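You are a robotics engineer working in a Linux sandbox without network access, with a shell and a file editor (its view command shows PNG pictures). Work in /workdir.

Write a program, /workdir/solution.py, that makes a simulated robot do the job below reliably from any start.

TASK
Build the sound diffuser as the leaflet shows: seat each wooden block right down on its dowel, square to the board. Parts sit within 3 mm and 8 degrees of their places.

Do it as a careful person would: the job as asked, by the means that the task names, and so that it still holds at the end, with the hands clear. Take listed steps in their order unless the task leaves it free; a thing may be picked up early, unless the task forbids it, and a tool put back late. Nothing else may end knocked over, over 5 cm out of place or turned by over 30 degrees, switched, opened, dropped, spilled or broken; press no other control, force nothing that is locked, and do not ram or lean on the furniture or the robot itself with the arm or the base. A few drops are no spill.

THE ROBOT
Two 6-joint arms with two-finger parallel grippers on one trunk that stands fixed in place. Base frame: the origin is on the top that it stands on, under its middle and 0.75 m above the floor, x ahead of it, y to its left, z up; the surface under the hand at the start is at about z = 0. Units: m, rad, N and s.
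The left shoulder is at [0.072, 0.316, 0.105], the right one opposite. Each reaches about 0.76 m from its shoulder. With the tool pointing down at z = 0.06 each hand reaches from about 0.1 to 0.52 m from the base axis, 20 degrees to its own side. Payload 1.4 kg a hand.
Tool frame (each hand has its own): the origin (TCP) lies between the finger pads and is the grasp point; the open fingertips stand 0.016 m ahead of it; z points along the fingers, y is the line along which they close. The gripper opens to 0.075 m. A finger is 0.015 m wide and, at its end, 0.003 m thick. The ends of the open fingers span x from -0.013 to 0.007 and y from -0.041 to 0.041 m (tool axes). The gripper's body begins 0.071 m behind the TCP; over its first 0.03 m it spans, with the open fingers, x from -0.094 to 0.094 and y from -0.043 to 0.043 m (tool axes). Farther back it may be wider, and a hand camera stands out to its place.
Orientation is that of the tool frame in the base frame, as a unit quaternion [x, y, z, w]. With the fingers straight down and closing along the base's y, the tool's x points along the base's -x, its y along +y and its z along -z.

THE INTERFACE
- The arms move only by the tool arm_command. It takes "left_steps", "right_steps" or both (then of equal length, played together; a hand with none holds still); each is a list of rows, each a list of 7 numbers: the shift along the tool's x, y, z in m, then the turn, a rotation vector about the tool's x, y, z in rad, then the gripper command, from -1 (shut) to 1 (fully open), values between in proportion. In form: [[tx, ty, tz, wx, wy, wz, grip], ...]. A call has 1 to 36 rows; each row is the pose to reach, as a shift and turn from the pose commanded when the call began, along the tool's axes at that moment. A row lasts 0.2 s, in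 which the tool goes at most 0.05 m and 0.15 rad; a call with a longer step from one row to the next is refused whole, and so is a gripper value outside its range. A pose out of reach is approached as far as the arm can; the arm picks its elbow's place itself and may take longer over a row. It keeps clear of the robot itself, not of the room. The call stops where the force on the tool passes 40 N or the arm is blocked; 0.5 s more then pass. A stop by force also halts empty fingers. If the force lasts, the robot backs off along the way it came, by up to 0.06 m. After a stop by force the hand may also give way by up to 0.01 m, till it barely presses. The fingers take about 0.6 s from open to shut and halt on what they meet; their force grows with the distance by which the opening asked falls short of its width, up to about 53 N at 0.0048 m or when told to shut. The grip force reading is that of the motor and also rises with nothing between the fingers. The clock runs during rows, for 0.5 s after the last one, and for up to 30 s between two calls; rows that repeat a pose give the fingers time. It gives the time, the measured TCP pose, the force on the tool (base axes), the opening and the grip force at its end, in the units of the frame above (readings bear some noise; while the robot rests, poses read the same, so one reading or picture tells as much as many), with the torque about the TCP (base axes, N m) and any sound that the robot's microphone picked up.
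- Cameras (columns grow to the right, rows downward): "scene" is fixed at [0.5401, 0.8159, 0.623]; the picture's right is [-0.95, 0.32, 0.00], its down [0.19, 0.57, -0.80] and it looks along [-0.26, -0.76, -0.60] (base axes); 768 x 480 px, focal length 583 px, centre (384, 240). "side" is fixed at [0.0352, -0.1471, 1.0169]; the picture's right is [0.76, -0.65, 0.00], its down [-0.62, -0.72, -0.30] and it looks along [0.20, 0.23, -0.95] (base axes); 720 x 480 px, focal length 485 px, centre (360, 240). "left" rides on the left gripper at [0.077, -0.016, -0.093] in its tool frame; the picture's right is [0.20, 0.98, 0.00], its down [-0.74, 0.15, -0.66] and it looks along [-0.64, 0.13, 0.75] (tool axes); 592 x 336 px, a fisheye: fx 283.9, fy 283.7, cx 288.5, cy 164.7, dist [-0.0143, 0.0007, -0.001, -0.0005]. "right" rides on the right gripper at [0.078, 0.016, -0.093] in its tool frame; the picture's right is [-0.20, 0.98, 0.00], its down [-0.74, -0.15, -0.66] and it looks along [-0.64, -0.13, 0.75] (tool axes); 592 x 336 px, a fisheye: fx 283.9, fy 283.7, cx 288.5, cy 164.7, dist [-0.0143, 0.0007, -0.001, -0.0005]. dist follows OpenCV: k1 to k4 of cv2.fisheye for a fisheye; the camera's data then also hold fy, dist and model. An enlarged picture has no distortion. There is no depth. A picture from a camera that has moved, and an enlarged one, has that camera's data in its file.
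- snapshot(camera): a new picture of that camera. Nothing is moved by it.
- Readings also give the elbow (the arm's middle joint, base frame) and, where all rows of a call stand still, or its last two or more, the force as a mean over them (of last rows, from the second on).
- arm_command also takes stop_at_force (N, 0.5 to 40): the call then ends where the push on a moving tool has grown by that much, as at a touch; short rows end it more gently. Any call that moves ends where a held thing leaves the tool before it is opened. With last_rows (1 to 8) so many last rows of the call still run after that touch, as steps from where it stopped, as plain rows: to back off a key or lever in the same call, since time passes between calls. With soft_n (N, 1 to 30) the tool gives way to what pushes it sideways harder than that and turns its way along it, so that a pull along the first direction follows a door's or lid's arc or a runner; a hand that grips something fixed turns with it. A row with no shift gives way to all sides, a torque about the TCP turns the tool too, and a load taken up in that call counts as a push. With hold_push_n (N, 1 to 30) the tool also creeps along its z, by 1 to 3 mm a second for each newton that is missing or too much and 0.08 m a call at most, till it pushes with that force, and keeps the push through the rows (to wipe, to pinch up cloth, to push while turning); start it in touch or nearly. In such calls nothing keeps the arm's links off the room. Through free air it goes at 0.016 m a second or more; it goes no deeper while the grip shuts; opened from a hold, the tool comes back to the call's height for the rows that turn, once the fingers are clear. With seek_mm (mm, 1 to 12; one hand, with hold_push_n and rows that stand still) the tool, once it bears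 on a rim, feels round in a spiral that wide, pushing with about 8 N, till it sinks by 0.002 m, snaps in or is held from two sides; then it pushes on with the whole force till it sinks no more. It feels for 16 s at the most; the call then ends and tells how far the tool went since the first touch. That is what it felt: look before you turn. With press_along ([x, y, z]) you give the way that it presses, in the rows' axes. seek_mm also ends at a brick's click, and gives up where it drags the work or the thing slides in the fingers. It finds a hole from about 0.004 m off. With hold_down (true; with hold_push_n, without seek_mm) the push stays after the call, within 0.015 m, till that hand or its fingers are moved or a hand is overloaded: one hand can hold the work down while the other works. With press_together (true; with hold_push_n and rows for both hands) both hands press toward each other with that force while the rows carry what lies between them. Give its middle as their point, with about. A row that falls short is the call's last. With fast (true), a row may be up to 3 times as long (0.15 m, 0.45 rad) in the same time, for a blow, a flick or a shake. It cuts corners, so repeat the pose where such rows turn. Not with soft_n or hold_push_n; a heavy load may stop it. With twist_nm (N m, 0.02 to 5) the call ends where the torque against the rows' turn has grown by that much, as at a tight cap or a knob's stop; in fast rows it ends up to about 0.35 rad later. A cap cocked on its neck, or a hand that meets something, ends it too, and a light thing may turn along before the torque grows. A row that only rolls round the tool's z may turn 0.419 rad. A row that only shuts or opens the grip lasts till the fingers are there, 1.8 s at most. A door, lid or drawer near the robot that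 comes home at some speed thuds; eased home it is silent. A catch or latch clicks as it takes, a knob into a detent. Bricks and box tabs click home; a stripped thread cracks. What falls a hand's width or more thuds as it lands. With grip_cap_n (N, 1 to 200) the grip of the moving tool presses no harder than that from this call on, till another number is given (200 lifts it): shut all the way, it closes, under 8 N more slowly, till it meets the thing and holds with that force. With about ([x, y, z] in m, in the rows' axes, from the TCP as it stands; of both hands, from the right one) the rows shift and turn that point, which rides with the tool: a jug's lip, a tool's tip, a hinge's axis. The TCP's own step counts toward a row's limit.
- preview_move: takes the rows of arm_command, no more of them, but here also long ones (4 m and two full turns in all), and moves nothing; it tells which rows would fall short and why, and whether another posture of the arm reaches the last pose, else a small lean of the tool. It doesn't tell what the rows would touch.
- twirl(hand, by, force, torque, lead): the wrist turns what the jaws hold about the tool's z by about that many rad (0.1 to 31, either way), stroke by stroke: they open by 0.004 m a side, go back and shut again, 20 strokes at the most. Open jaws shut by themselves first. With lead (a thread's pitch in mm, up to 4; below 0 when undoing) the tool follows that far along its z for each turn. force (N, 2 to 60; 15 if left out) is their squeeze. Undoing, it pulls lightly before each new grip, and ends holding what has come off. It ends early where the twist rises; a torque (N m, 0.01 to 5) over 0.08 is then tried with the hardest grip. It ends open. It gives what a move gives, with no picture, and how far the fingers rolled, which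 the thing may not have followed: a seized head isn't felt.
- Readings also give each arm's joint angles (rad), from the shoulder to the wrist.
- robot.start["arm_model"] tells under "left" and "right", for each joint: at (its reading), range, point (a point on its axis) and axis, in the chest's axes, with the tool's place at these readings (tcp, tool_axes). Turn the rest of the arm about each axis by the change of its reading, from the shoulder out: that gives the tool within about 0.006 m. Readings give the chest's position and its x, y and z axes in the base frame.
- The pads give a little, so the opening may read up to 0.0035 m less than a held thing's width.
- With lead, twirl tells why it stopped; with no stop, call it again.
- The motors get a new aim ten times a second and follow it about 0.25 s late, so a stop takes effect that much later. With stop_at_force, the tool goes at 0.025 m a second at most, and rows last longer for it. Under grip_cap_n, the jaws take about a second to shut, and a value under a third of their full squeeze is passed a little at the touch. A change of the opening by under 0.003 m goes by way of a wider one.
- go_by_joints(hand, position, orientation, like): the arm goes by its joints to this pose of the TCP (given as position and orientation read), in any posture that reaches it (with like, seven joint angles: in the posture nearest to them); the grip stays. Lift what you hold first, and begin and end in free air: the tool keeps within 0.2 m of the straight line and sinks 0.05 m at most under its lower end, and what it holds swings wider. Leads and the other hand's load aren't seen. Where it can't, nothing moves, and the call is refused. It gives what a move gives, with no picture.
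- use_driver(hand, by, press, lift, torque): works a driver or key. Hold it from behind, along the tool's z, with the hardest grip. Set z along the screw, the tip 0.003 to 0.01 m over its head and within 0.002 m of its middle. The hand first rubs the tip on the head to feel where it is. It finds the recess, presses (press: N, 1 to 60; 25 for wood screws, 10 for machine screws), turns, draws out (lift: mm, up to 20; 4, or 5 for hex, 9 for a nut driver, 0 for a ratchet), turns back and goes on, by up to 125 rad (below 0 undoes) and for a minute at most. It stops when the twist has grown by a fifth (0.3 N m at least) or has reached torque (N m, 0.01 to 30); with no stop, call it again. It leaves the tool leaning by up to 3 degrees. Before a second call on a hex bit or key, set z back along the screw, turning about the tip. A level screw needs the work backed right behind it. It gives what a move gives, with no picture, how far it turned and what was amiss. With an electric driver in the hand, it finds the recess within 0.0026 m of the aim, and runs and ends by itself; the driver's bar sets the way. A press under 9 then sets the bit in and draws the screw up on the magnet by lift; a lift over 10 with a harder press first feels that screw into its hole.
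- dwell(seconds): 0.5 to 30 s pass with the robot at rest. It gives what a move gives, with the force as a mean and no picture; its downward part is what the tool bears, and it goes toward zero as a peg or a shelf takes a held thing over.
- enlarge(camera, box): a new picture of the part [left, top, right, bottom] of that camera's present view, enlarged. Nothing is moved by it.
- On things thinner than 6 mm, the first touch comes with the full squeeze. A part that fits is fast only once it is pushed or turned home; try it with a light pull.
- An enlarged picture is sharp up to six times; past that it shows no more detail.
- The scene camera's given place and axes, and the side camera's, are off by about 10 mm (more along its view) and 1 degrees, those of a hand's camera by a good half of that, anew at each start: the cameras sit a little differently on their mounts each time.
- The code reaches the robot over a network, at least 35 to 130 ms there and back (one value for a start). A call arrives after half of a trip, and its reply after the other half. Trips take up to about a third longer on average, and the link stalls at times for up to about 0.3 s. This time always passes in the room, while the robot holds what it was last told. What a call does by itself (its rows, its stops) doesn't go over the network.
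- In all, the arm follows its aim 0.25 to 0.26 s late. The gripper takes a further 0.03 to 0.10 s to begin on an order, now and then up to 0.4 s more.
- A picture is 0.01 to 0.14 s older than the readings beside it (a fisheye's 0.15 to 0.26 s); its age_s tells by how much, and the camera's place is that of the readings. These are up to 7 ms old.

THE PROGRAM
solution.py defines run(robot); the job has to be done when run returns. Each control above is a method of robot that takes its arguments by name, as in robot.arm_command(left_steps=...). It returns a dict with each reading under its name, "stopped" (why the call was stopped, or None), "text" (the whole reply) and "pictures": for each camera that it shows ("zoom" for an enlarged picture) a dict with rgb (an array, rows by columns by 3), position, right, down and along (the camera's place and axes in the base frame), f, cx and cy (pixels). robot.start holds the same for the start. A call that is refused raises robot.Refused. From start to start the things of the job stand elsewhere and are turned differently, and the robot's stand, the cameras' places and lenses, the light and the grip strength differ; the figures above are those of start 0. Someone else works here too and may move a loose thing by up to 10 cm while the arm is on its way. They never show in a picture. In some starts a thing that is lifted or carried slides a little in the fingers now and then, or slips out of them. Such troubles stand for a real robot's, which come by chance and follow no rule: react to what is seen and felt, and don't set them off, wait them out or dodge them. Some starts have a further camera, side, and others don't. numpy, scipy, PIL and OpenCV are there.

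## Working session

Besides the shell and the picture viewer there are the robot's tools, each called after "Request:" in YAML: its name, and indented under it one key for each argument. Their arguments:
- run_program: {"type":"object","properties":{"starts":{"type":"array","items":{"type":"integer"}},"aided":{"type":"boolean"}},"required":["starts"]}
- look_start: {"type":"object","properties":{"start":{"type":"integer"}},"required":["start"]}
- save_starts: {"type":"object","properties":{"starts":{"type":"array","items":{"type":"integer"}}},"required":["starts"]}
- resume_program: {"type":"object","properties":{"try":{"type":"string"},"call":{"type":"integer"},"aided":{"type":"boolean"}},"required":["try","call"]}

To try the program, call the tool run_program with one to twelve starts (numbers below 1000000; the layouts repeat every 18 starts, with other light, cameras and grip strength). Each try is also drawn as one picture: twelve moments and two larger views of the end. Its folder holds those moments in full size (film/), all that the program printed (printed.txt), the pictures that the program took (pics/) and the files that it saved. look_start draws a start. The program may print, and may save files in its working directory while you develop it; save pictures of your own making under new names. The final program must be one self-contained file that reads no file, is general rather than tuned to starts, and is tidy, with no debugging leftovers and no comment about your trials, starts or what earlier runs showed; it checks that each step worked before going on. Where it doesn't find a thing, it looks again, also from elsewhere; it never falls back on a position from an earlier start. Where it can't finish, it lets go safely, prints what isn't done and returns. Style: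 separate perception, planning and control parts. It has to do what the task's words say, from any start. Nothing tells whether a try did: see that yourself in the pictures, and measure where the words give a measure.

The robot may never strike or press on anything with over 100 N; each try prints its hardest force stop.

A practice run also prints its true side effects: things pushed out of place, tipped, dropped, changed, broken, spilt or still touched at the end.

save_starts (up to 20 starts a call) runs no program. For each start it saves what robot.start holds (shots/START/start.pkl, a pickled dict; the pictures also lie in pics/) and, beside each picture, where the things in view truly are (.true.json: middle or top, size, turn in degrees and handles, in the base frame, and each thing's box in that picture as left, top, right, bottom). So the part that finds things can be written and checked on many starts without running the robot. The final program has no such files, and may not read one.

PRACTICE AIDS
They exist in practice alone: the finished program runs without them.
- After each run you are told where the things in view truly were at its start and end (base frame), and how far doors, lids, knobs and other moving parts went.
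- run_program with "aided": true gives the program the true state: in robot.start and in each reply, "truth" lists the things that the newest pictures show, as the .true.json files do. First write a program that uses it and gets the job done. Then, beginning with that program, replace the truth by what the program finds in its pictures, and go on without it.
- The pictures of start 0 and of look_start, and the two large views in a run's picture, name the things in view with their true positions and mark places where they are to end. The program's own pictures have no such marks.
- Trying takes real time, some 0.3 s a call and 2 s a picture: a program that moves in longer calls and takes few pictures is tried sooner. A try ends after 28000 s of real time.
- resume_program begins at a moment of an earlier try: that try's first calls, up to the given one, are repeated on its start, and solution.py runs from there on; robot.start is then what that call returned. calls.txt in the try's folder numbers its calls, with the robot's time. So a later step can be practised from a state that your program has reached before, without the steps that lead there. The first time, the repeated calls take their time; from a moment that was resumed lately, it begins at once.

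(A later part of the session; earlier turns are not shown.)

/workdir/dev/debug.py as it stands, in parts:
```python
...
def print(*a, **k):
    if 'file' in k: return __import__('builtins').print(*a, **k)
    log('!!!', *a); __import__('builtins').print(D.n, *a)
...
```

```bash
cd /workdir && cat parts/50_control.py parts/60_job.py
```

```text
# ======================================================================================
# Control: one arm with its gripper and camera
# ======================================================================================


class Setback(Exception):
    """A step did not work; the job takes stock and tries again."""


class Arm:
    """Moves one arm to poses in the room, as its calibration says that they must be read."""

    ROW_SHIFT, ROW_TURN, CALL_ROWS = 0.035, 0.12, 26

    def __init__(self, robot, side, readings):
        self.robot, self.side, self.readings = robot, side, readings
        self.linkage = Linkage(readings["arm_model"][side], frame_of(readings["chest axes"], readings["chest position"]))
        self.calibration = Calibration(self.linkage)
        self.first_picture = readings["pictures"][side]
        self.mount = inverse(self.read) @ View(self.first_picture).given
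        self.lookouts = high_postures(self)
        self.asked_opening = FULL_OPENING
        self.other = None
        self.aim = self.read
        self.held = self.grip = self.first_grip = None

    @property
    def read(self):
        rotation = Rotation.from_quat(self.readings[self.side + "_orientation"]).as_matrix()
        return frame(rotation, self.readings[self.side + "_position"])

    @property
    def angles(self):
        return self.linkage.solve(self.read)

    @property
    def pose(self):
        return self.calibration.true(self.read)

    @property
    def opening(self):
        return self.readings[self.side + "_grip_width"]

    @property
    def grips(self):
        return abs(self.opening - WIDTH) < 0.004

    @property
    def blank(self):
        """A view of the hand's camera that only tells which parts of it the gripper leaves free."""
        return self.view_of(self.first_picture)

    def view_of(self, picture):
        view = View(picture)
        view.pose = self.pose @ self.mount
        Fingers(self.opening).mask_in(view, self.mount, 0.0015)
        return view

    def balls(self):
        """Balls in the room that cover the whole arm as it stands."""
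        joints = self.linkage.forward(self.angles)[1]
        gripper = gripper_balls(self.opening, SIDES[self.side])
        gripper[:, :3] = carry(self.pose, gripper[:, :3])
        foot = np.array([[*self.linkage.base, 0.03]])
        links = zip((foot, joints[:, 1], joints[:, 2]), (joints[:, 1], joints[:, 2], joints[:, 3]), (2, 6, 6))
        return np.vstack([gripper] + [balls_along(*link, 0.05)[0] for link in links])

    def play(self, poses, **options):
        """Send rows through these poses as they are to be read. Gives the reason of a stop, if any."""
        self.aim = self.read
        for some in np.array_split(poses, -(-len(poses) // self.CALL_ROWS)):
            steps = inverse(self.aim) @ some
            grip = np.full(len(steps), 2 * self.asked_opening / FULL_OPENING - 1)
            rows = np.column_stack([steps[:, :3, 3], turn_of(steps), grip]).tolist()
            try:
                reply = self.robot.arm_command(**{self.side + "_steps": rows}, **options)
            except self.robot.Refused as refusal:
                raise Setback(f"a move of the {self.side} arm was refused: {refusal}") from refusal
            self.readings.update(reply)
            stopped = reply["stopped"] or ("out of reach" if "out of reach" in reply["text"] else None)
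            self.aim = self.read if stopped else some[-1]
            if self.held is not None and not self.grips:
                raise Setback(f"the {self.held.kind} block left the {self.side} hand")
            if stopped:
                return stopped
        return None

    def follow(self, postures):
        """Go through postures in free air, easing into and out of each."""
        poses = []
        for start, end in zip(postures, postures[1:]):
            tools = self.linkage.forward(start + np.outer(np.linspace(0, 1, 21), end - start))[0]
            steps = twist_between(tools[:-1], tools[1:]).reshape(-1, 2, 3)
            count = int(1.6 * 20 * (np.linalg.norm(steps, axis=2) / [self.ROW_SHIFT, self.ROW_TURN]).max()) + 2
            shares = (1 - np.cos(np.linspace(0, np.pi, count + 1)[1:])) / 2
            poses += list(self.linkage.forward(start + np.outer(shares, end - start))[0])
        stopped = self.play(np.array(poses + poses[-1:] * 2))
        if stopped:
            raise Setback(f"the {self.side} arm was stopped on its way: {stopped}")

    def slide(self, goal, pace=0.012, **options):
        """Go straight to a pose, `pace` metres a row. Gives the reason of a stop, if any."""
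        start = self.pose
        twist = twist_between(start, goal)
        count = int(max(norm(twist[:3]), 0.2 * norm(twist[3:])) / pace) + 1
        poses = self.calibration.read(between(start, goal, np.arange(1, count + 1) / count))
        return self.play(np.concatenate([poses, poses[[-1, -1]]]), **options)

    def miss(self, goal, point):
        """How far a point of the tool's frame is from where the goal puts it, height counting less
        and every degree of the tool's turn as half a millimetre."""
        pose = self.pose
        shift = (carry(pose, point) - carry(goal, point)) * [1, 1, 0.4]
        return max(norm(shift), 0.03 * norm(twist_between(pose, goal)[3:]))

    def settle(self, goal, within, point=PAD):
        """Take out by the readings what the joints' friction left of the way."""
        for _ in range(5):
            miss = self.miss(goal, point)
            if miss < within:
                return
            self.slide(between(self.pose, goal, [0.75 if miss < 0.002 else 1.0])[0])

    def relax(self):
        """Take back what was commanded beyond the thing that the tool bears on."""
        self.play(np.array([self.read @ inverse(self.aim) @ self.read]))

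    def set_opening(self, opening):
        self.asked_opening = opening
        self.play(np.array([self.read] * 3))


# ======================================================================================
# The job
# ======================================================================================


class Eyes:
    """Takes pictures, locates them in the room and learns from them."""

    def __init__(self, robot, room, arms):
        self.robot, self.room, self.arms = robot, room, arms
        self.fixed = {name: picture for name, picture in robot.start["pictures"].items() if name not in SIDES}
        self.tones, self.corrections = {}, {}

    def hand_view(self, arm):
        reply = self.robot.snapshot(camera=arm.side)
        arm.readings.update(reply)
        view = arm.view_of(reply["pictures"][arm.side])
        view.mask_balls(arm.other.balls(), 0.015)
        return view

    def fixed_view(self, name, points):
        """A picture from a fixed camera, enlarged to some points; or None if it does not see them."""
        whole = View(self.fixed[name])
        pixels = whole.project(points)
        pixels = pixels[whole.shows(pixels)]
        if len(pixels) < 2:
            return None
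        zoom = np.clip((whole.size / (np.ptp(pixels, axis=0) + 30)).min(), 1, 6)
        corner = np.clip((pixels.min(0) + pixels.max(0) - whole.size / zoom) / 2, 0, whole.size * (1 - 1 / zoom))
        box = np.r_[corner, corner + whole.size / zoom].astype(int).tolist()
        view = View(self.robot.enlarge(camera=name, box=box)["pictures"]["zoom"])
        view.pose = self.corrections.get(name, np.eye(4)) @ view.given
        for arm in self.arms:
            view.mask_balls(arm.balls(), 0.015)
        return view

    def locate_hand(self, arm, view, read, start=None):
        """Locate a hand's view that was taken at this reading, and teach the arm's calibration."""
        before = arm.calibration.arrive(arm.linkage.solve(read))
        tool = arm.calibration.true(read)
        believed = tool @ arm.mount
        to_camera = lever(believed[:3, 3] - tool[:3, 3])
        view.pose = believed if start is None else start
        after = self.room.locate(view, to_camera @ before @ to_camera.T, believed)
        if after is None and start is None:
            align(view, self.room.bodies(), np.clip(3 * np.sqrt(np.diag(before)[3:].max()), 0.03, 0.12))
            after = self.room.locate(view, to_camera @ before @ to_camera.T, believed)
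        if after is None:
            view.pose = believed
            return False
        back = np.linalg.inv(to_camera)
        arm.calibration.learn(before, back @ after @ back.T, twist_between(tool, view.pose @ inverse(arm.mount)))
        return True

    def measure_load(self, arm, view):
        """Bring the grip up to date, seeing whether the block has slid in the fingers, and mask the block."""
        block, tool, others = arm.held, view.pose @ inverse(arm.mount), self.room.bodies()
        block.pose, pinch = tool @ inverse(arm.first_grip), tool @ upright(PAD)
        spread = doubt([0.0004, 0.0008, 0.0004], [0.5, 0.1, 0.5])
        slid = find_slide(view, block, pinch, others)
        if slid is not None:
            block.pose, spread = slid, doubt(0.0007, 0.5)
        to_block = lever(block.pose[:3, 3] - pinch[:3, 3]) @ block_diag(tool[:3, :3], tool[:3, :3])
        edges = fit(view, [block], {block: to_block @ spread @ to_block.T}, others, (4, 2.5), bevel_play=0.0014)
        count, share = edges.support()
        measured = count > 15 and share > 0.55
        if measured:
            arm.grip = inverse(block.pose) @ tool
            arm.first_grip = arm.first_grip if slid is None else arm.grip
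        block.pose = tool @ inverse(arm.grip)
        view.mask(view.local(carry(block.pose, box_corners(block.half))), 4)
        return measured

    def look(self, arm):
        """One picture from a hand: its load, its own place and the blocks in sight are brought up to date."""
        view = self.hand_view(arm)
        classify(view, self.tones[arm.side])
        if arm.held is not None:
            self.measure_load(arm, view)
        located = self.locate_hand(arm, view, arm.read)
        self.room.review(view)
        return view if located else None

    def glance(self, points):
        """Check the blocks round some points with the fixed cameras."""
        for name in self.corrections:
            view = self.fixed_view(name, points)
            if view is not None:
                classify(view, self.tones[name])
                self.room.locate(view, doubt(0.002, 0.15), reaches=(5, 2.5))
                self.room.review(view)

    def take_in(self, fixed_views, hand_views):
        """Build the room from the survey: lists of (camera, view) and of (arm, reading, view)."""
        named = fixed_views + [(arm.side, view) for arm, _, view in hand_views]
        for name in {name for name, _ in named}:
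            self.tones[name] = table_tone([view for camera, view in named if camera == name])
        for name, view in named:
            classify(view, self.tones[name])
        boards = {view: find_board(view) for _, view in named}
        boards = {view: pose for view, pose in boards.items() if pose is not None}
        if not boards:
            return False
        if self.room.board is None:
            x, y, yaw = np.median([[*pose[:2, 3], yaw_of(pose)] for pose in boards.values()], axis=0)
            self.room.board = Board(upright([x, y, 0], yaw))
        starts = {view: self.room.board.pose @ inverse(pose) @ view.given for view, pose in boards.items()}
        located = []
        for arm, read, view in sorted(hand_views, key=lambda entry: entry[2] not in starts):
            if self.locate_hand(arm, view, read, starts.get(view)) or any(
                    other is arm and seen in starts for other, _, seen in hand_views):
                located.append(view)
        for name, view in sorted(fixed_views, key=lambda entry: entry[1] not in starts):
            believed = self.corrections.get(name, np.eye(4)) @ view.given
            view.pose = starts.get(view, believed)
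            if view in starts and self.room.locate(view, doubt(0.015, 1.5), believed) is not None:
                self.corrections[name] = view.pose @ inverse(view.given)
            if name in self.corrections:
                located.append(view)
        self.room.collect(sorted(located, key=lambda view: view.fisheye is not None))
        for name, view in fixed_views:
            if name in self.corrections:
                self.corrections[name] = view.pose @ inverse(view.given)
        for arm, read, view in hand_views:
            self.locate_hand(arm, view, read, view.pose)
        return True


class Job:
    def __init__(self, robot):
        readings = dict(robot.start)
        self.arms = [Arm(robot, side, readings) for side in SIDES]
        self.arms[0].other, self.arms[1].other = self.arms[::-1]
        self.room = Room()
        self.eyes = Eyes(robot, self.room, self.arms)
        self.chooser = Chooser(self.room, self.arms)

    # ---- Getting about

    def space(self, arm):
        return Space(self.room, arm, max(arm.opening, arm.asked_opening), arm.held, arm.grip, (), arm.other.balls())

    def go(self, arm, posture):
        route = self.space(arm).route(arm.angles, posture)
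        if route is None:
            raise Setback(f"no free way for the {arm.side} arm")
        arm.follow(route)

    def go_to(self, arm, tool):
        self.go(arm, arm.linkage.solve(arm.calibration.read(tool)))

    def park(self, arm):
        heading = 0.9 * SIDES[arm.side]
        rest = arm.linkage.solve(pointing([*arm.linkage.base + 0.2 * np.array([np.cos(heading), np.sin(heading)]), 0.25],
                                          heading, 0.6))
        if norm(arm.angles - rest) > 0.1:
            self.go(arm, rest)

    # ---- Looking round

    def survey(self):
        for arm in self.arms:
            arm.asked_opening = OPEN
            outward = unit(np.r_[arm.read[:2, 3] - arm.linkage.base, 0])
            arm.slide(nudged(arm.pose, np.r_[UP * 0.07, np.cross(outward, UP) * 0.45]), pace=0.02)
            self.park(arm)
        area = table_grid(0.04, (0.06, 0.58, -0.42, 0.56)).reshape(-1, 3) + UP * 0.03
        fixed_views = [(name, self.eyes.fixed_view(name, part)) for name in self.eyes.fixed
                       for part in (area, area[area[:, 1] > -0.08], area[area[:, 1] < 0.22])]
        hand_views = []
        for arm in self.arms:
            mine = area[area[:, 1] * SIDES[arm.side] > -0.25]
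            taken = []
            for posture in sorted(viewpoints(self.room, arm, mine, 5)[0], key=lambda angles: angles[5]):
                self.go(arm, posture)
                taken.append((arm.read, self.eyes.hand_view(arm).picture))
            mount = find_mount([picture for _, picture in taken], arm.mount, arm.opening)
            if mount is None:
                raise Setback(f"the {arm.side} camera does not show its fingers")
            arm.mount = mount
            self.park(arm)
            hand_views += [(arm, read, arm.view_of(picture)) for read, picture in taken]
        self.eyes.take_in([(name, view) for name, view in fixed_views if view is not None], hand_views)

    def search(self):
        """Look for the lost blocks: with the fixed cameras, then from above with each hand."""
        ring = np.array([[x, y, 0.02] for x in np.arange(-0.12, 0.13, 0.04) for y in np.arange(-0.12, 0.13, 0.04)])
        for block in self.room.blocks:
            points = block.pose[:3, 3] * [1, 1, 0] + ring
            if block.lost:
                self.eyes.glance(points)
            for arm in sorted(self.arms, key=lambda arm: norm(arm.linkage.base - block.pose[:2, 3])):
                for posture in viewpoints(self.room, arm, points, 3)[0] if block.lost else []:
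                    if block.lost:
                        self.park(arm.other)
                        self.go(arm, posture)
                        self.eyes.look(arm)

    # ---- Taking and setting down

    def take(self, move):
        arm, block = move.arm, move.block
        planned = block.pose
        self.park(arm.other)
        arm.asked_opening = OPEN
        self.go_to(arm, backed(planned @ move.grip, HOVER))
        for distance in (0.55 * HOVER, 0.0, None):
            block.doubt = doubt([0.003, 0.003, 1e-5], [1e-3, 1e-3, 4])
            self.eyes.look(arm)
            twist = twist_between(planned, block.pose)
            if block.lost or norm(twist[:3]) > 0.012 or norm(twist[3:]) > 0.15:
                raise Setback(f"the {block.kind} block is not where it was")
            if distance is not None and arm.slide(backed(block.pose @ move.grip, distance), stop_at_force=15):
                self.chooser.barred.add(move.key)
                raise Setback(f"the {arm.side} hand met something beside the {block.kind} block")
        arm.settle(block.pose @ move.grip, 0.0012)
        arm.set_opening(0.0)
        if not arm.grips:
            raise Setback(f"the {arm.side} hand did not get the {block.kind} block")
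        self.room.blocks.remove(block)
        arm.held, arm.grip = block, inverse(block.pose) @ arm.pose
        arm.first_grip = arm.grip = shifted(arm.grip, -arm.grip[:3, 1] * (arm.grip[:3, 1] @ arm.grip[:3, 3]))
        self.eyes.look(arm)
        arm.first_grip = arm.grip
        self.lift(arm)

    def lift(self, arm):
        """Raise the held block straight up, to where it has room on all sides if that can be had."""
        tools = shifted(arm.pose, np.outer(np.arange(LIFT, 0.14, 0.01), UP))
        space = self.space(arm)
        angles = space.postures(tools)
        gaps = np.where(arm.linkage.slack(angles) > 0.02, space.clearances(angles)[0], -1)
        arm.slide(tools[np.minimum(gaps, 0.008).argmax()], pace=0.008)

    def line_up(self, arm, pose):
        """Bring the held block's foot to where it is in this pose, until a picture shows it there."""
        foot = -UP * arm.held.length / 2
        for _ in range(3):
            arm.settle(pose @ arm.grip, 0.0007, carry(inverse(arm.grip), foot))
            self.eyes.look(arm)
            if arm.miss(pose @ arm.grip, carry(inverse(arm.grip), foot)) < 0.0009:
                return

    def lower(self, arm, pose, pace):
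        """Lower the held block to a pose, or till it meets something. Gives how far above it that leaves it."""
        arm.slide(pose @ arm.grip, pace, stop_at_force=15)
        return (arm.pose @ inverse(arm.grip))[2, 3] - pose[2, 3]

    def seat(self, move):
        arm, goal = move.arm, move.goal
        gate, beside, over = way_in(self.room, move.block, move.cell)
        self.go_to(arm, shifted(goal, gate) @ arm.grip)
        self.eyes.look(arm)
        arm.settle(shifted(goal, gate) @ arm.grip, 0.003)
        if self.lower(arm, shifted(goal, beside), 0.005) > 0.006:
            raise Setback(f"the {move.block.kind} block met something on its way in")
        for trial in (0, 0), (0, 0), (1, 0), (-1, 0), (0, 1), (0, -1):
            aside = 0.0015 * np.array([*trial, 0])
            self.line_up(arm, shifted(goal, over + aside))
            if over[2] > DOWEL_CLEAR + 0.001:
                if self.lower(arm, shifted(goal, UP * DOWEL_CLEAR + aside), 0.004) > over[2] - DOWEL_CLEAR - 0.008:
                    continue
                over = UP * DOWEL_CLEAR
                self.line_up(arm, shifted(goal, over + aside))
            left = self.lower(arm, shifted(goal, aside - UP * 0.004), 0.002) - 0.004
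            if 0.0015 < left < 0.011:
                left = self.lower(arm, shifted(goal, -UP * 0.005), 0.002) - 0.005
            if left < 0.0015:
                return self.let_go(arm, move.cell)
        raise Setback(f"the {move.block.kind} block does not go onto its dowel")

    def put_down(self, move):
        arm, goal = move.arm, move.goal
        self.go_to(arm, shifted(goal, UP * LIFT) @ arm.grip)
        self.eyes.look(arm)
        arm.slide(shifted(goal, UP * 0.005) @ arm.grip)
        arm.settle(shifted(goal, UP * 0.004) @ arm.grip, 0.0015)
        self.lower(arm, shifted(goal, -UP * 0.002), 0.002)
        self.let_go(arm)

    def let_go(self, arm, cell=None):
        arm.relax()
        block = arm.held
        block.pose, block.cell = arm.pose @ inverse(arm.grip), cell
        if cell is None:
            block.pose, block.doubt = upright([*block.foot[:2], block.length / 2], yaw_of(block.pose)), STANDING
        else:
            square = yaw_of(block.pose) - yaw_of(self.room.board.pose)
            block.pose = self.room.board.seat(cell, block.length) @ upright(np.zeros(3), square)
            block.doubt = doubt([0.0005, 0.0005, 0.001], [0.3, 0.3, 2])
        arm.held = None
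        self.room.blocks.append(block)
        arm.set_opening(AJAR)
        arm.slide(backed(arm.pose, 0.7 * HOVER))
        self.eyes.look(arm)

    # ---- The whole

    def recover(self):
        """Get the hands clear and empty after a setback."""
        for arm in self.arms:
            block = arm.held
            if block is not None and not arm.grips:
                arm.held = None
                block.pose = upright([*(arm.pose @ inverse(arm.grip))[:2, 3], block.length / 2])
                block.lost, block.doubt = True, STANDING
                self.room.blocks.append(block)
            if arm.held is None:
                if arm.asked_opening < AJAR:
                    arm.set_opening(AJAR)
                if self.space(arm).clearances(arm.angles[None])[0][0] < 0.012:
                    arm.slide(backed(arm.pose, 0.7 * HOVER))
            else:
                self.lift(arm)
                self.eyes.look(arm)
                move = self.chooser.setting_down(arm)
                if move is None:
                    raise Setback(f"there is no room to put the {block.kind} block down")
                self.put_down(move)

    def build(self):
        for _ in range(40):
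            try:
                self.recover()
                kind = next((kind for kind in LENGTHS if self.room.loose(kind)), None)
                if kind is None:
                    return
                self.search()
                move = self.chooser.next_move(kind)
                if move is None:
                    print("no move")
                    return
                self.take(move)
                (self.put_down if move.cell is None else self.seat)(move)
            except Setback as setback:
                print(setback)


def run(robot):
    job = Job(robot)
    job.survey()
    job.build()
    for arm in job.arms:
        job.park(arm)
```

```bash
cd /workdir && cat dev/debug.py dev/build.sh dev/show.py dev/replay.py; cat tmp/sub.py; cat tmp/plan.py; ls runs; df -h . | tail -1
```

```text
# ---------------------------------------------------------------- development hooks
import os, pickle, time, traceback
np.set_printoptions(precision=1, suppress=True, linewidth=220)
class D:
    out = None; n = 0; pics = 0; rec = []; job = None; dir = '.'; draw = True; t = 0; truth = None
def log(*a):
    print(f'[{D.n} {D.t:.0f}s]', *a, file=D.out, flush=True)
def mm(tw): return np.r_[tw[:3] * 1000, np.degrees(tw[3:])]
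def overlay(view, edges, k=2):
    im = (255 * (view.rgb[..., ::-1] / 255) ** .6).astype(np.uint8)
    im[view.masked] = im[view.masked] * .75 + np.array([40, 0, 0])
    im = cv2.resize(im, None, fx=k, fy=k, interpolation=cv2.INTER_CUBIC)
    for px, ok in edges:
        for p, o in zip(px, ok):
            cv2.circle(im, tuple(np.rint(((p + .5) * k - .5) * 8).astype(int).tolist()), 9, (0, 255, 0) if o else (255, 0, 255), -1, cv2.LINE_AA, 3)
    return im
def marks(e):
    if not len(e.owner): return np.zeros((0, 2)), []
    e.search(3); _, g, w = e.misses(1.3)
    return e.seen()[1], (abs(g) < 1.3) & (w > 0)
def save(view, tag):
    if not D.draw: return
    room = D.job.room
    es = getattr(view, 'marks', []) + ([marks(Edges(view, room.bodies()))] if room.board else [])
    im = overlay(view, es, 2 if view.fisheye is not None else 1.5)
    cv2.putText(im, tag, (5, 20), 0, .7, (0, 255, 255), 2)
    cv2.imwrite(f'{D.dir}/dbg/{tag}.jpg', im)
class Recorder:
    def __init__(s, robot): s.robot = robot; s.start = robot.start; s.Refused = robot.Refused
    def __getattr__(s, name):
        def call(**k):
            r = getattr(s.robot, name)(**k); D.n += 1; D.t = r.get('time', D.t); D.truth = r.get('truth', D.truth)
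            D.rec.append((name, k, r)); watch()
            if name == 'arm_command':
                h = 'left' if 'left_steps' in k else 'right'; rows = k[h + '_steps']
                o = {a: b for a, b in k.items() if 'steps' not in a}
                if o or r['stopped'] or VERBOSE:
                    log('   cmd', h[0], len(rows), mm(np.array(rows[-1][:6])), o, 'F', np.array(r[h + '_force']), 'w %.1f' % (1000 * r[h + '_grip_width']), r['stopped'] or '', *[l for l in r['text'].split('\n') if 'sound' in l.lower() or 'heard' in l.lower()])
            return r
        return call
VERBOSE = False
def wrap(cls, name, after=None, before=None):
    f = getattr(cls, name)
    def g(self, *a, **k):
        c = before(self, *a, **k) if before else None
        r = f(self, *a, **k)
        if after: after(self, r, c, *a, **k)
        return r
    setattr(cls, name, g)
def where(b):
    p = inverse(D.job.room.board.pose) @ b.pose; f = carry(p, -UP * b.length / 2)
    c = min(CELLS, key=lambda c: norm(CELLS[c] - f[:2]))
    ang = np.degrees([p[0, 2], p[1, 2], off_square(yaw_of(p))])
    if norm(CELLS[c] - f[:2]) < .025: return f'{b.kind}@{c} {(f - [*CELLS[c], BOARD_TOP]) * 1000} {ang}'
    return f'{b.kind} {b.foot * 1000} {ang}'
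def after_look(eyes, r, c, arm, *a, **k):
    save(D.view, f'{D.n:03d}')
    log('look', arm.side[0], 'ok' if r is not None else 'UNLOCATED', 'moved', mm(twist_between(c, arm.pose)), where(arm.held) if arm.held else '', 'lost:' + str([b.kind for b in eyes.room.blocks if b.lost]) if any(b.lost for b in eyes.room.blocks) else '')
def after_load(eyes, r, c, arm, view):
    b = arm.held
    m = view.masked; view.masked = c[1]
    view.marks = [marks(Edges(view, [b], eyes.room.bodies()))]; view.masked = m
    log('   load', r, len(view.marks[0][1]), '%.2f' % np.mean(view.marks[0][1]) if len(view.marks[0][1]) else '', 'change', mm(twist_between(inverse(c[0]), inverse(arm.grip))), 'vs plan', mm(twist_between(inverse(D.move.grip), inverse(arm.grip))))
def keep_view(eyes, r, c, *a): D.view = r
def keep_job(job, r, c, *a): D.job = job
wrap(Job, '__init__', keep_job)
wrap(Eyes, 'hand_view', keep_view)
wrap(Eyes, 'look', after_look, lambda eyes, arm, *a, **k: arm.pose)
wrap(Eyes, 'measure_load', after_load, lambda eyes, arm, view: (arm.grip, view.masked.copy()))
def before_take(job, m):
    D.move = m; log('=== TAKE', m.arm.side, where(m.block), 'tilt %.0f' % np.degrees(np.arccos(-m.grip[2, 2])), 'to', m.cell or m.goal[:2, 3] * 1000, 'strain %.1f' % m.strain, 'heading %.0f' % np.degrees(yaw_of(m.goal @ m.grip @ frame(FINGERS_DOWN))))
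wrap(Job, 'take', None, before_take)
wrap(Job, 'seat', lambda job, r, c, m: log('--- SEATED', where(m.block)), lambda job, m: log('--- seat', [x * 1000 for x in way_in(job.room, m.block, m.cell)]))
def after_in(eyes, r, c, fixed, hand):
    for i, v in enumerate([v for _, v in fixed] + [v for _, _, v in hand]): save(v, f's{D.n:03d}_{i:02d}')
    room = eyes.room
    log('board', room.board.pose[:3, 3] * 1000, 'yaw %.2f' % np.degrees(yaw_of(room.board.pose)), 'blocks', len(room.blocks), 'missing', room.missing(), 'fixed', list(eyes.corrections))
    for arm in eyes.arms: log(arm.side, 'mount', (arm.mount - inverse(frame(Rotation.from_quat(D.start[arm.side + '_orientation']).as_matrix(), D.start[arm.side + '_position'])) @ View(arm.first_picture).given)[:3, 3] * 1000, 'joints', np.degrees(arm.calibration.causes[:10]), 'base', arm.calibration.causes[10:13] * 1000, 'tool', arm.calibration.causes[16:19] * 1000)
    h = (room.clutter.field <= 0).sum(2)[::-1, ::-1]
    im = cv2.cvtColor(cv2.resize((h * 16).clip(0, 255).astype(np.uint8), None, fx=8, fy=8, interpolation=cv2.INTER_NEAREST), cv2.COLOR_GRAY2BGR)
    for b in room.bodies():
        p = carry(b.pose, box_corners(b.half))[:, :2]
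        cv2.polylines(im, [cv2.convexHull(np.column_stack([(WORK_AREA[3] - .005 - p[:, 1]) * 800, (WORK_AREA[1] - .005 - p[:, 0]) * 800]).astype(np.int32))], True, (0, 200, 0))
    cv2.imwrite(f'{D.dir}/dbg/clutter.jpg', im)
wrap(Eyes, 'take_in', after_in)
def print(*a, **k):
    if 'file' in k: return __import__('builtins').print(*a, **k)
    log('!!!', *a); __import__('builtins').print(D.n, *a)
def watch():
    for t in D.truth or []:
        if 'centre' not in t: continue
        key = t['name']; c = np.array(t['centre']); known = D.places.setdefault(key, [])
        held = [a for a in D.job.arms if a.held is not None and norm(a.pose[:3, 3] - c) < .1] if D.job else []
        if 'wooden' in key and not held and all(norm(c - k) > .003 for k in known) and D.n > 44 and not any(norm(b.pose[:3, 3] - c) < .02 for b in (D.job.room.blocks if D.job else [])):
            known.append(c); log('   truth', key, c * 1000, 'yaw', t.get('yaw'), 'tilt', t.get('tilt'))
D.places = {}
_run = run
def run(robot):
    os.makedirs(D.dir + '/dbg', exist_ok=True); D.out = open(D.dir + '/log.txt', 'w'); D.start = robot.start
    t = time.time()
    try:
        _run(Recorder(robot))
    except Exception:
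        log(traceback.format_exc()); print(traceback.format_exc()[-300:])
    finally:
        if D.job and D.job.room.board:
            for b in D.job.room.blocks: log('END', where(b), 'LOST' * b.lost)
        log('real time', round(time.time() - t), 'cpu', round(time.process_time()))
        if D.dir == '.': pickle.dump((robot.start, D.rec), open('rec.pkl', 'wb'))
D.loads = []
def dump_load(eyes, arm, view):
    held = arm.held; board = eyes.room.board.pose
    truth = [t for t in D.truth or [] if t['name'].startswith(held.kind + ' wooden')]
    D.loads.append(dict(n=D.n, side=arm.side, kind=held.kind, mount=arm.mount, opening=arm.opening, first=arm.first_grip, grip=arm.grip, plan=D.move.grip, board=board, truth=truth, tone=eyes.tones[arm.side], fresh=D.fresh, blocks=[(b.kind, b.pose) for b in eyes.room.blocks]))
    D.fresh = False
def after_look2(eyes, r, c, arm, *a, **k):
    if D.loads and D.loads[-1]['n'] == D.n: D.loads[-1].update(pose=D.view.pose, after=arm.grip, located=r is not None)
def fresh(*a): D.fresh = True
wrap(Eyes, 'measure_load', None, dump_load); wrap(Eyes, 'look', after_look2); wrap(Job, 'take', None, fresh)
_run2 = run
def run(robot):
    try: _run2(robot)
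    finally: pickle.dump(D.loads, open(D.dir + '/loads.pkl', 'wb'))
#!/bin/bash
# build.sh [final]
cd /workdir
if [ "$1" = final ]; then cat parts/*.py > solution.py; else cat parts/*.py dev/debug.py $1 > solution.py; fi
python3 -m py_compile solution.py && mkdir -p tmp/bak && tar czf tmp/bak/$(date +%d%H%M%S).tgz parts dev && wc -l solution.py
import sys,cv2,glob,numpy as np
# show.py RUN tag tag ... [-n cols] [-s scale] [-c x0,y0,x1,y1]
a=sys.argv[1:]; o={'-n':2,'-s':.75,'-c':None}
for k in list(o):
    if k in a: i=a.index(k); o[k]=a[i+1]; del a[i:i+2]
ims=[]; run=None
for t in a:
    if 'start' in t or '/' in t: run=t if '/' in t else 'runs/'+t; continue
    for f in sorted(glob.glob(f'/workdir/{run}/dbg/{t}.jpg')):
        im=cv2.imread(f)
        if o['-c']: x0,y0,x1,y1=map(int,o['-c'].split(',')); im=im[y0:y1,x0:x1].copy(); cv2.putText(im,t,(5,20),0,.7,(0,255,255),2)
        ims.append(im)
n=int(o['-n']); h=max(i.shape[0] for i in ims); w=max(i.shape[1] for i in ims)
out=np.zeros((-(-len(ims)//n)*h,n*w,3),np.uint8)
for k,i in enumerate(ims): out[k//n*h:k//n*h+i.shape[0],k%n*w:k%n*w+i.shape[1]]=i
s=float(o['-s']); cv2.imwrite('/workdir/tmp/a.png',cv2.resize(out,None,fx=s,fy=s,interpolation=cv2.INTER_AREA)); print(len(ims))
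# replay.py RUN [upto] : runs the present parts on the recorded replies (by call order), logs to tmp/replay
import sys, pickle, os, glob, resource
sys.path.insert(0, '/workdir/dev')
src = ''.join(open(f).read() for f in sorted(glob.glob('/workdir/parts/*.py'))) + open('/workdir/dev/debug.py').read()
open('/workdir/tmp/_rep.py', 'w').write(src); os.environ.setdefault('OMP_NUM_THREADS', '1')
exec(compile(src, '/workdir/tmp/_rep.py', 'exec'))
class End(BaseException): pass
class Replay:
    class Refused(Exception): pass
    def __init__(s, run, upto=10**9):
        s.start, s.rec = pickle.load(open(f'/workdir/runs/{run}/rec.pkl', 'rb')); s.n = 0; s.upto = upto
    def __getattr__(s, name):
        def call(**k):
            if s.n >= min(len(s.rec), s.upto): raise End
            nm, kk, r = s.rec[s.n]
            if nm != name: log('DIVERGED', s.n, nm, name); raise End
            s.n += 1
            return r
        return call
def replay(run_name, upto=10**9, draw=False):
    D.dir = '/workdir/tmp/replay/' + run_name; D.draw = draw; D.n = 0; D.rec = []
    try: run(Replay(run_name, upto))
    except End: pass
    return D.job
if __name__ == '__main__':
    replay(sys.argv[1], int(sys.argv[2]) if len(sys.argv) > 2 else 10**9, len(sys.argv) > 3)
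    sys.stdout.write(f'calls {D.n} peak MB {resource.getrusage(resource.RUSAGE_SELF).ru_maxrss/1024}\n')
def sub(path, old, new, count=1):
    path='/workdir/parts/'+path if '/' not in path else path
    s=open(path).read()
    assert s.count(old)>=1, (path, old)
    if count==1: assert s.count(old)==1, (path, old, s.count(old))
    open(path,'w').write(s.replace(old,new))
import sys; sys.path.insert(0,'/workdir/dev')
from lib import *
class R: pass
def setpose(arm,tool):
    arm.readings[arm.side+'_position']=tool[:3,3]; arm.readings[arm.side+'_orientation']=Rotation.from_matrix(tool[:3,:3]).as_quat()
for n in map(int,sys.argv[1:]):
    r=R(); r.start=pickle.load(open(f'/workdir/shots/{n}/start.pkl','rb'))
    t0=time.time(); job=Job(r); room=job.room
    room.board,room.blocks=truth_of(n); room.clutter.free[:]=True
    yb=room.board.pose[1,3]; xb=room.board.pose[0,3]
    P=room.clutter.places
    for x,y,rad,h in ((.08,-.375,.03,.065),(.04,-.465,.03,.07),(-.09,-.465,.015,.03),(.03,-.58,.07,.13)):
        room.clutter.free[(np.hypot(P[...,0]-xb-x,P[...,1]-yb-y)<rad)&(P[...,2]<h)]=False
    room.clutter.free[(P[...,0]>xb+.14+.5*P[...,2])&(P[...,1]<yb+.15)&(P[...,2]<.15)]=False
    room.clutter.settle(room.bodies())
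    def park(arm):
        h=.9*SIDES[arm.side]; setpose(arm,pointing([*arm.linkage.base+.2*np.array([np.cos(h),np.sin(h)]),.25],h,.6)); arm.readings[arm.side+'_grip_width']=OPEN; arm.asked_opening=OPEN
    for a in job.arms: park(a)
    out=[]; worst=1
    for kind in LENGTHS:
        for _ in range(12):
            if not room.loose(kind): break
            m=job.chooser.next_move(kind)
            if m is None: out.append('NONE'); break
            a=m.arm; park(a.other); b=m.block
            def route(tool):
                global worst
                sp=job.space(a); q=sp.route(a.angles,a.linkage.solve(tool)); setpose(a,tool)
                if q is None: return 'X'
                qs=np.vstack([s+np.outer(np.linspace(0,1,20),e-s) for s,e in zip(q,q[1:])]); g=sp.clearances(qs)[0].min(); worst=min(worst,g)
                return str(len(q)-1)
            r1=route(backed(b.pose@m.grip,HOVER)); setpose(a,shifted(b.pose@m.grip,UP*LIFT))
            room.blocks.remove(b); a.held,a.grip=b,m.grip; a.readings[a.side+'_grip_width']=.04; a.asked_opening=0
            r2=route(shifted(m.goal,way_in(room,b,m.cell)[0] if m.cell else UP*LIFT)@m.grip)
            b.pose,b.cell=m.goal,m.cell; room.blocks.append(b); a.held=None; setpose(a,backed(b.pose@m.grip,.7*HOVER)); a.readings[a.side+'_grip_width']=AJAR; a.asked_opening=OPEN
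            out.append(f"{a.side[0]}{np.degrees(TILTS[m.key[2]]):.0f}{'' if m.cell else 'R'}:{m.strain:.1f}/{r1}{r2}")
    print(n,len(room.seated()),f'{time.time()-t0:.0f}s gap {worst*1000:.0f}',' '.join(out),len(job.arms[0].lookouts),flush=True)
002_start1
003_start2
004_start2
005_start2
006_start105
006_start2
006_start21
006_start40
006_start59
006_start78
007_start19
007_start6
008_start19
009_start18
009_start20
009_start22
009_start23
009_start25
009_start26
009_start27
009_start28
009_start29
009_start31
009_start33
009_start35
010_start18
010_start20
010_start22
010_start23
010_start25
010_start27
010_start29
010_start35
011_start23
/dev/vda        252G  4.1G   78G   5% /
```

```bash
cd /workdir && cat tmp/probe.py; cat tmp/self4.py; cat dev/lib.py; python3 - <<'E'
import pickle
p=pickle.load(open('runs/011_start23/probe.pkl','rb'))
print(type(p),len(p))
import collections,re
c=collections.Counter()
for x in p:
    for y in (x if isinstance(x,(list,tuple)) else [x]):
        if isinstance(y,str): c[re.sub(r'[-\d.]+','#',y)[:400]]+=1
        if isinstance(y,dict): c[str(list(y))[:300]+re.sub(r'[-\d.]+','#',y.get('text',''))[:400]]+=1
for k,v in c.most_common(8): print(v,k)
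E
```

```text
D.out = open("log.txt", "w")

def run(robot):
    job = Job(robot); out = []; rng = np.random.default_rng(1)
    for arm in job.arms:
        arm.asked_opening = OPEN
        outward = unit(np.r_[arm.read[:2, 3] - arm.linkage.base, 0])
        arm.slide(nudged(arm.pose, np.r_[UP * 0.07, np.cross(outward, UP) * 0.45]), pace=0.02)
        job.park(arm)
    for k in range(700):
        arm = job.arms[k % 2]; L = arm.linkage
        while True:
            q = rng.uniform(*(L.limits + [0.04, -0.04]).T); q[0] = rng.uniform(-2.2, 2.2)
            t = L.forward(q)[0][0]
            near = norm(t[:2, 3] - L.base) < .2 or norm(t[:2, 3]) < .17
            if near and t[0, 3] > -.02 and .015 < t[2, 3] < .2 and t[2, 2] < -.6 and L.slack(q) > .03 and norm(L.solve(t) - q) < .05: break
        qs = arm.angles + np.outer(np.linspace(0, 1, 37)[1:] ** .6, q - arm.angles)
        steps = inverse(arm.read) @ L.forward(qs)[0]
        rows = np.column_stack([steps[:, :3, 3], turn_of(steps), np.full(36, .5)]).tolist()
        try: text = robot.preview_move(**{arm.side + '_steps': rows})['text']
        except robot.Refused as e: text = 'REFUSED ' + str(e)
        out.append((arm.side, qs, text))
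    pickle.dump((robot.start, out), open('probe.pkl', 'wb'))
import sys,re; sys.path.insert(0,'/workdir/dev')
from lib import *
from scipy.optimize import minimize
s,out=pickle.load(open('runs/011_start23/probe.pkl','rb'))
Ls={side:Linkage(s['arm_model'][side],frame_of(s['chest axes'],s['chest position'])) for side in SIDES}
Tb,mb,Qb,Tg,mg,Qg=pickle.load(open('tmp/self3.pkl','rb'))
def prep(T,m,Q):
    keep=np.hypot(T[:,0,3],T[:,1,3])>.22; T,m,Q=T[keep],m[keep],Q[keep]
    P=np.zeros((len(T),len(gripper_balls(.058,1)),3)); J=np.zeros((len(T),6,3))
    for sd,sg in SIDES.items():
        k=m==sg; P[k]=carry(T[k],gripper_balls(.058,sg)[:,:3]); J[k]=Ls[sd].forward(Q[k])[1]
    return T,m,Q,P,J
b=prep(Tb,mb,Qb); g=prep(Tg,mg,Qg); R=gripper_balls(.058,1)[:,3]
print(len(b[0]),len(g[0]))
# smallest gap of any allowed posture, and typical gap of the blocked ones, by height band of the ball
for name,sl in (('fingers',slice(0,-23)),('body',slice(-23,-3)),('camera',slice(-3,-2)),('motor',slice(-2,None))):
    row=[]
    for z0,z1 in ((0,.04),(.04,.08),(.08,.12),(.12,.16),(.16,.2),(.2,.25)):
        def f(d):
            P=d[3][:,sl]; r=np.hypot(P[...,0]-.06,P[...,1]*d[1][:,None]-.3)-R[sl]
            return np.where((P[...,2]>z0)&(P[...,2]<=z1),r,1).min(1)
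        row.append('%3.0f/%3.0f'%(1000*f(g).min(),1000*np.percentile(f(b),10)))
    print(name,row)
def ug(d):
    T,m,Q,P,J=d; a,c=J[:,1,None],J[:,2,None]; u=np.clip(((P-a)*(c-a)).sum(2)/((c-a)**2).sum(2),0,1)
    return np.linalg.norm(P-a-u[...,None]*(c-a),axis=2)-R
U=ug(b); print('bad upper gap pct',np.percentile(U.min(1),[5,25,50,75,90,97,100])); print('good',np.percentile(ug(g).min(1),[0,.2,1,5]))
B=gripper_balls(.058,1)
for i in np.argsort(-U.min(1))[:60:4]:
    k=U[i].argmin(); print(int(b[1][i]),b[2][i].round(2),U[i].min().round(3),B[k,:3],b[3][i,:,2].min().round(3),b[0][i,:3,3])
import glob,sys,pickle,json,os,time
_src=''.join(open(f).read() for f in sorted(glob.glob('/workdir/parts/*.py')))
open('/workdir/tmp/_all.py','w').write(_src)
exec(compile(_src,'/workdir/tmp/_all.py','exec'))
np.set_printoptions(precision=3,suppress=True,linewidth=200)
YB=[.18,-.02,-.02,.08,.08,.08,.08,.18,.13,.13,.08,.08,.08,.03,.08,-.12,.08,-.02]
def truth_of(n):
    i=n%18; seen={}
    for c in ['side','scene','left','right']:
        for t in json.load(open(f'/workdir/shots/{i}/pics/000_{c}.true.json'))['things']:
            if 'wooden' in t['name']: seen[tuple(t['centre'])]=t
    bl=[Block(t['name'].split()[0],upright([*t['centre'][:2],t['size'][2]/2],np.radians(t['yaw']))) for t in seen.values()]
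    return Board(upright([.32 if i==13 else .37,YB[i],0])),bl
def draw(view,edges,k=1,gamma=.7):
    im=(255*(view.rgb[...,::-1]/255)**gamma).astype(np.uint8)
    im=cv2.resize(im,None,fx=k,fy=k,interpolation=cv2.INTER_CUBIC)
    for e in (edges if isinstance(edges,list) else [edges]):
        if not len(e.owner): continue
        px=e.seen()[1]
        ok=np.ones(len(px),bool)
        if hasattr(e,'found'):
            _,g,w=e.misses(1.3); ok=(abs(g)<1.3)&(w>0)
        for p,o in zip(px,ok): cv2.circle(im,tuple(np.rint(((p+.5)*k-.5)*8).astype(int).tolist()),8,(0,255,0) if o else (255,0,255),-1,cv2.LINE_AA,3)
    return im
def sheet(ims,n,path='/workdir/tmp/a.png',size=None):
    h=max(i.shape[0] for i in ims); w=max(i.shape[1] for i in ims)
    out=np.zeros((-(-len(ims)//n)*h,n*w,3),np.uint8)
    for k,i in enumerate(ims): out[k//n*h:k//n*h+i.shape[0],k%n*w:k%n*w+i.shape[1]]=i
    if size: out=cv2.resize(out,None,fx=size,fy=size,interpolation=cv2.INTER_AREA)
    cv2.imwrite(path,out)
<class 'tuple'> 2
1 ['stopped', 'text', 'time', 'left_position', 'left_orientation', 'left_force', 'left_torque', 'left_grip_width', 'left_grip_force', 'left_joint angles', 'left_elbow', 'right_position', 'right_orientation', 'right_force', 'right_torque', 'right_grip_width', 'right_grip_force', 'right_joint angles', 'time: #
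left_position: [#, #, #]
left_orientation: [#, #, #, #]
left_force: [#, #, #]
left_torque: [#, #, #]
left_grip_width: #
left_grip_force: #
left_joint angles: [#, #, #, #, #, #, #]
left_elbow: [#, #, #]
right_position: [#, #, #]
right_orientation: [#, #, #, #]
right_force: [#, #, #]
right_torque: [#, #, #]
right_grip_width: #
right_grip_force: #
right_joint angles: [#, #, #, #, #, #, #]
rig
```

```bash
cd /workdir && python3 - <<'E'
import pickle
s,out=pickle.load(open('runs/011_start23/probe.pkl','rb'))
import collections,re
c=collections.Counter(); ex={}
for side,qs,t in out:
    k=re.sub(r'[-\d.]+','#',t); k=re.sub(r'(#, )+','#, ',k)[:200]; c[k]+=1; ex[k]=t
for k,v in c.most_common(6): print(v,ex[k][:700],'\n')
E
grep -n "out of reach" runs/010_start23/log.txt | head -3; grep -n "TAKE" runs/010_start23/log.txt | head -12
```

```text
288 every row is in reach 

103 right hand would fall short: row 21, 29, 30, 31, 32, 33, 34, 35, 36 (row 21: the arm would meet the robot's body; short by 0.007 m and 4.939 rad; no clear posture reaches the last pose from here) 

102 left hand would fall short: row 31, 32, 33, 34, 35, 36 (row 31: the arm would meet the robot's body; short by 0.005 m and 0.017 rad; no clear posture reaches the last pose from here) 

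71 right hand would fall short: row 34, 35, 36 (row 34: the arm would meet the robot's body; short by 0.006 m and 0.052 rad; no clear posture reaches the last pose from here; it does with the tool turned by [0.052, 0.209, 0.14] rad about the base axes) 

60 left hand would fall short: row 27, 28, 29, 30, 31, 32, 33, 34, 35, 36 (row 27: the arm would meet the robot's body; short by 0.004 m and 0.017 rad; no clear posture reaches the last pose from here; it does with the tool turned by [-0.506, 0.07, 0.122] rad about the base axes) 

11 left hand would fall short: row 36 (row 36: the arm would meet the robot's body; short by 0.005 m and 0.052 rad; no clear posture reaches the last pose from here; it does with the tool turned by [0.07, 0.192, -0.175] rad about the base axes) 

5:[45 152s] !!! the left arm was stopped on its way: out of reach
7:[46 153s] !!! the left arm was stopped on its way: out of reach
9:[47 154s] !!! the left arm was stopped on its way: out of reach
4:[44 119s] === TAKE left short [170.8 314.7   0. ] [  0.  -0. -17.] tilt 0 to (1, 1) strain 0.7 heading 0
6:[45 152s] === TAKE left short [170.8 314.7   0. ] [  0.  -0. -17.] tilt 0 to (1, 1) strain 0.7 heading 0
8:[46 153s] === TAKE left short [170.8 314.7   0. ] [  0.  -0. -17.] tilt 0 to (1, 1) strain 0.7 heading 0
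10:[47 154s] === TAKE left short [170.8 314.7   0. ] [  0.  -0. -17.] tilt 0 to (1, 1) strain 0.7 heading 0
12:[48 154s] === TAKE left short [170.8 314.7   0. ] [  0.  -0. -17.] tilt 0 to (1, 1) strain 0.7 heading 0
14:[49 156s] === TAKE left short [170.8 314.7   0. ] [  0.  -0. -17.] tilt 0 to (1, 1) strain 0.7 heading 0
16:[50 156s] === TAKE left short [170.8 314.7   0. ] [  0.  -0. -17.] tilt 0 to (1, 1) strain 0.7 heading 0
18:[51 157s] === TAKE left short [170.8 314.7   0. ] [  0.  -0. -17.] tilt 0 to (1, 1) strain 0.7 heading 0
20:[52 158s] === TAKE left short [170.8 314.7   0. ] [  0.  -0. -17.] tilt 0 to (1, 1) strain 0.7 heading 0
22:[53 159s] === TAKE left short [170.8 314.7   0. ] [  0.  -0. -17.] tilt 0 to (1, 1) strain 0.7 heading 0
24:[54 160s] === TAKE left short [170.8 314.7   0. ] [  0.  -0. -17.] tilt 0 to (1, 1) strain 0.7 heading 0
26:[55 161s] === TAKE left short [170.8 314.7   0. ] [  0.  -0. -17.] tilt 0 to (1, 1) strain 0.7 heading 0
```

```bash
cd /workdir && grep -h "SEATED" runs/010_start*/log.txt | python3 -c "
import sys,re,numpy as np
a=np.array([[float(x) for x in re.findall(r'-?\d+\.\d*',l.split(')')[1])] for l in sys.stdin]); print(len(a), np.abs(a).max(0), a.std(0))"; grep -h "END" runs/010_start{18,20,22,25,27,29,35}/log.txt | python3 -c "
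import sys,re,numpy as np
a=np.array([[float(x) for x in re.findall(r'-?\d+\.\d*',l.split(')')[1])] for l in sys.stdin]); print(len(a), np.abs(a).max(0), a.std(0))"; grep -c "lost:" runs/010_start*/log.txt; grep -h "lost:" runs/010_start*/log.txt | cut -c1-150 | head -20; grep -c UNLOCATED runs/010_start*/log.txt; python3 - <<'E'
import pickle
s,rec=pickle.load(open('/workdir/runs/010_start35/rec.pkl','rb'))
print([t for t in s['truth']][:3]); print(sorted({t['name'] for t in s['truth']}), list(s['pictures']))
E
for r in runs/010_start*; do grep -h "^\[[0-9]* [0-9]*s\] board" $r/log.txt; done
```

```text
91 [0.4 0.6 1.1 0.5 0.4 2.8] [0.14084809 0.16007787 0.21292609 0.16186332 0.08374751 0.54879961]
91 [0.7 0.8 0.3 0.4 0.4 1.5] [0.27264266 0.25619719 0.12808681 0.15564102 0.10593999 0.46556589]
runs/010_start18/log.txt:1
runs/010_start20/log.txt:0
runs/010_start22/log.txt:0
runs/010_start23/log.txt:0
runs/010_start25/log.txt:11
runs/010_start27/log.txt:0
runs/010_start29/log.txt:0
runs/010_start35/log.txt:5
[137 298s] look l ok moved [-0.3 -0.9  0.3 -0.1 -0.2 -0.2]  lost:['medium']
[87 216s] look l ok moved [-0.5  0.4 -0.1  0.   0.2 -0.1]  lost:['medium', 'medium']
[89 218s] look l ok moved [-0.2  0.4 -0.2 -0.   0.   0.1]  lost:['medium', 'medium']
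[91 220s] look l ok moved [ 0.2  0.1 -0.1  0.  -0.   0.1]  lost:['medium', 'medium']
[93 222s] look l ok moved [-0.1 -0.2 -0.  -0.   0.  -0.1] short [159.6 410.5   0.2] [ 1.5 -0.1 -5.1] lost:['medium']
[107 248s] look l ok moved [ 0.4  1.  -0.1 -0.   0.1  0.1]  lost:['medium']
[109 251s] look l ok moved [ 0.2 -0.1  0.  -0.1  0.1  0.1]  lost:['medium']
[111 253s] look l ok moved [-0.   0.   0.1 -0.   0.  -0.1]  lost:['medium']
[113 255s] look l ok moved [ 0.   0.  -0.1  0.  -0.  -0. ] medium [354.5   9.   -0. ] [ 0.  -0.1 26. ] lost:['medium']
[116 264s] look l ok moved [-0.3 -1.2 -0.2 -0.  -0.1 -0.2] medium@(0, 1) [10.8 -0.2 37.1] [-0.  0. -0.] lost:['medium']
[119 267s] look l ok moved [ 0.3  0.4  0.1 -0.  -0.   0.1] medium@(0, 1) [-0.5  0.3 20.8] [1.5 0.2 0.1] lost:['medium']
[124 275s] look l ok moved [-0.1  1.   0.1 -0.  -0.1  0.1]  lost:['medium']
[43 146s] look l ok moved [-4.2 -0.3 -2.7  0.9  0.1  0.4]  lost:['short']
[49 160s] look l UNLOCATED moved [ 0.6  0.1  1.  -0.4 -0.   0.1]  lost:['short']
[51 165s] look l ok moved [-2.9 -0.  -0.9 -0.1  0.4 -0.3]  lost:['short']
[55 181s] look l ok moved [ 1.1  0.   1.3 -0.2 -0.1  0.1]  lost:['short']
[62 209s] look r ok moved [-0.3  0.2 -0.3  0.  -0.  -0.1]  lost:['short']
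runs/010_start18/log.txt:1
runs/010_start20/log.txt:1
runs/010_start22/log.txt:1
runs/010_start23/log.txt:0
runs/010_start25/log.txt:2
runs/010_start27/log.txt:1
runs/010_start29/log.txt:1
runs/010_start35/log.txt:1
[{'name': 'short wooden block', 'centre': [0.35, -0.249, 0.015], 'size': [0.04, 0.04, 0.03], 'yaw': -86.0, 'tilt': 0, 'foot_top_z': [0.0, 0.03]}, {'name': 'short wooden block', 'centre': [0.262, 0.264, 0.015], 'size': [0.04, 0.04, 0.03], 'yaw': -44.0, 'tilt': 0, 'foot_top_z': [0.0, 0.03]}, {'name': 'short wooden block', 'centre': [0.159, 0.119, 0.015], 'size': [0.04, 0.04, 0.03], 'yaw': -112.0, 'tilt': 0, 'foot_top_z': [0.0, 0.03]}]
['body sleeve', 'head grille', 'long wooden block', 'longest wooden block', 'medium wooden block', 'short wooden block', 'trim ring'] ['scene', 'right', 'left', 'side']
[44 116s] board [371.9 185.3   0. ] yaw 0.04 blocks 13 missing [] fixed ['scene', 'side']
[42 112s] board [364.  -16.7   0. ] yaw -0.98 blocks 13 missing [] fixed ['side']
[40 107s] board [379.6  71.3   0. ] yaw -0.20 blocks 13 missing [] fixed ['scene', 'side']
[44 119s] board [378.9  80.3   0. ] yaw 0.36 blocks 13 missing [] fixed ['side']
[42 114s] board [364.9 189.2   0. ] yaw 0.71 blocks 13 missing [] fixed ['scene', 'side']
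[42 114s] board [369.2 138.8   0. ] yaw -0.15 blocks 13 missing [] fixed ['scene', 'side']
[41 109s] board [362.8  91.9   0. ] yaw 0.57 blocks 13 missing [] fixed ['side']
[41 110s] board [378.3 -17.6   0. ] yaw 0.25 blocks 13 missing [] fixed ['scene', 'side']
```

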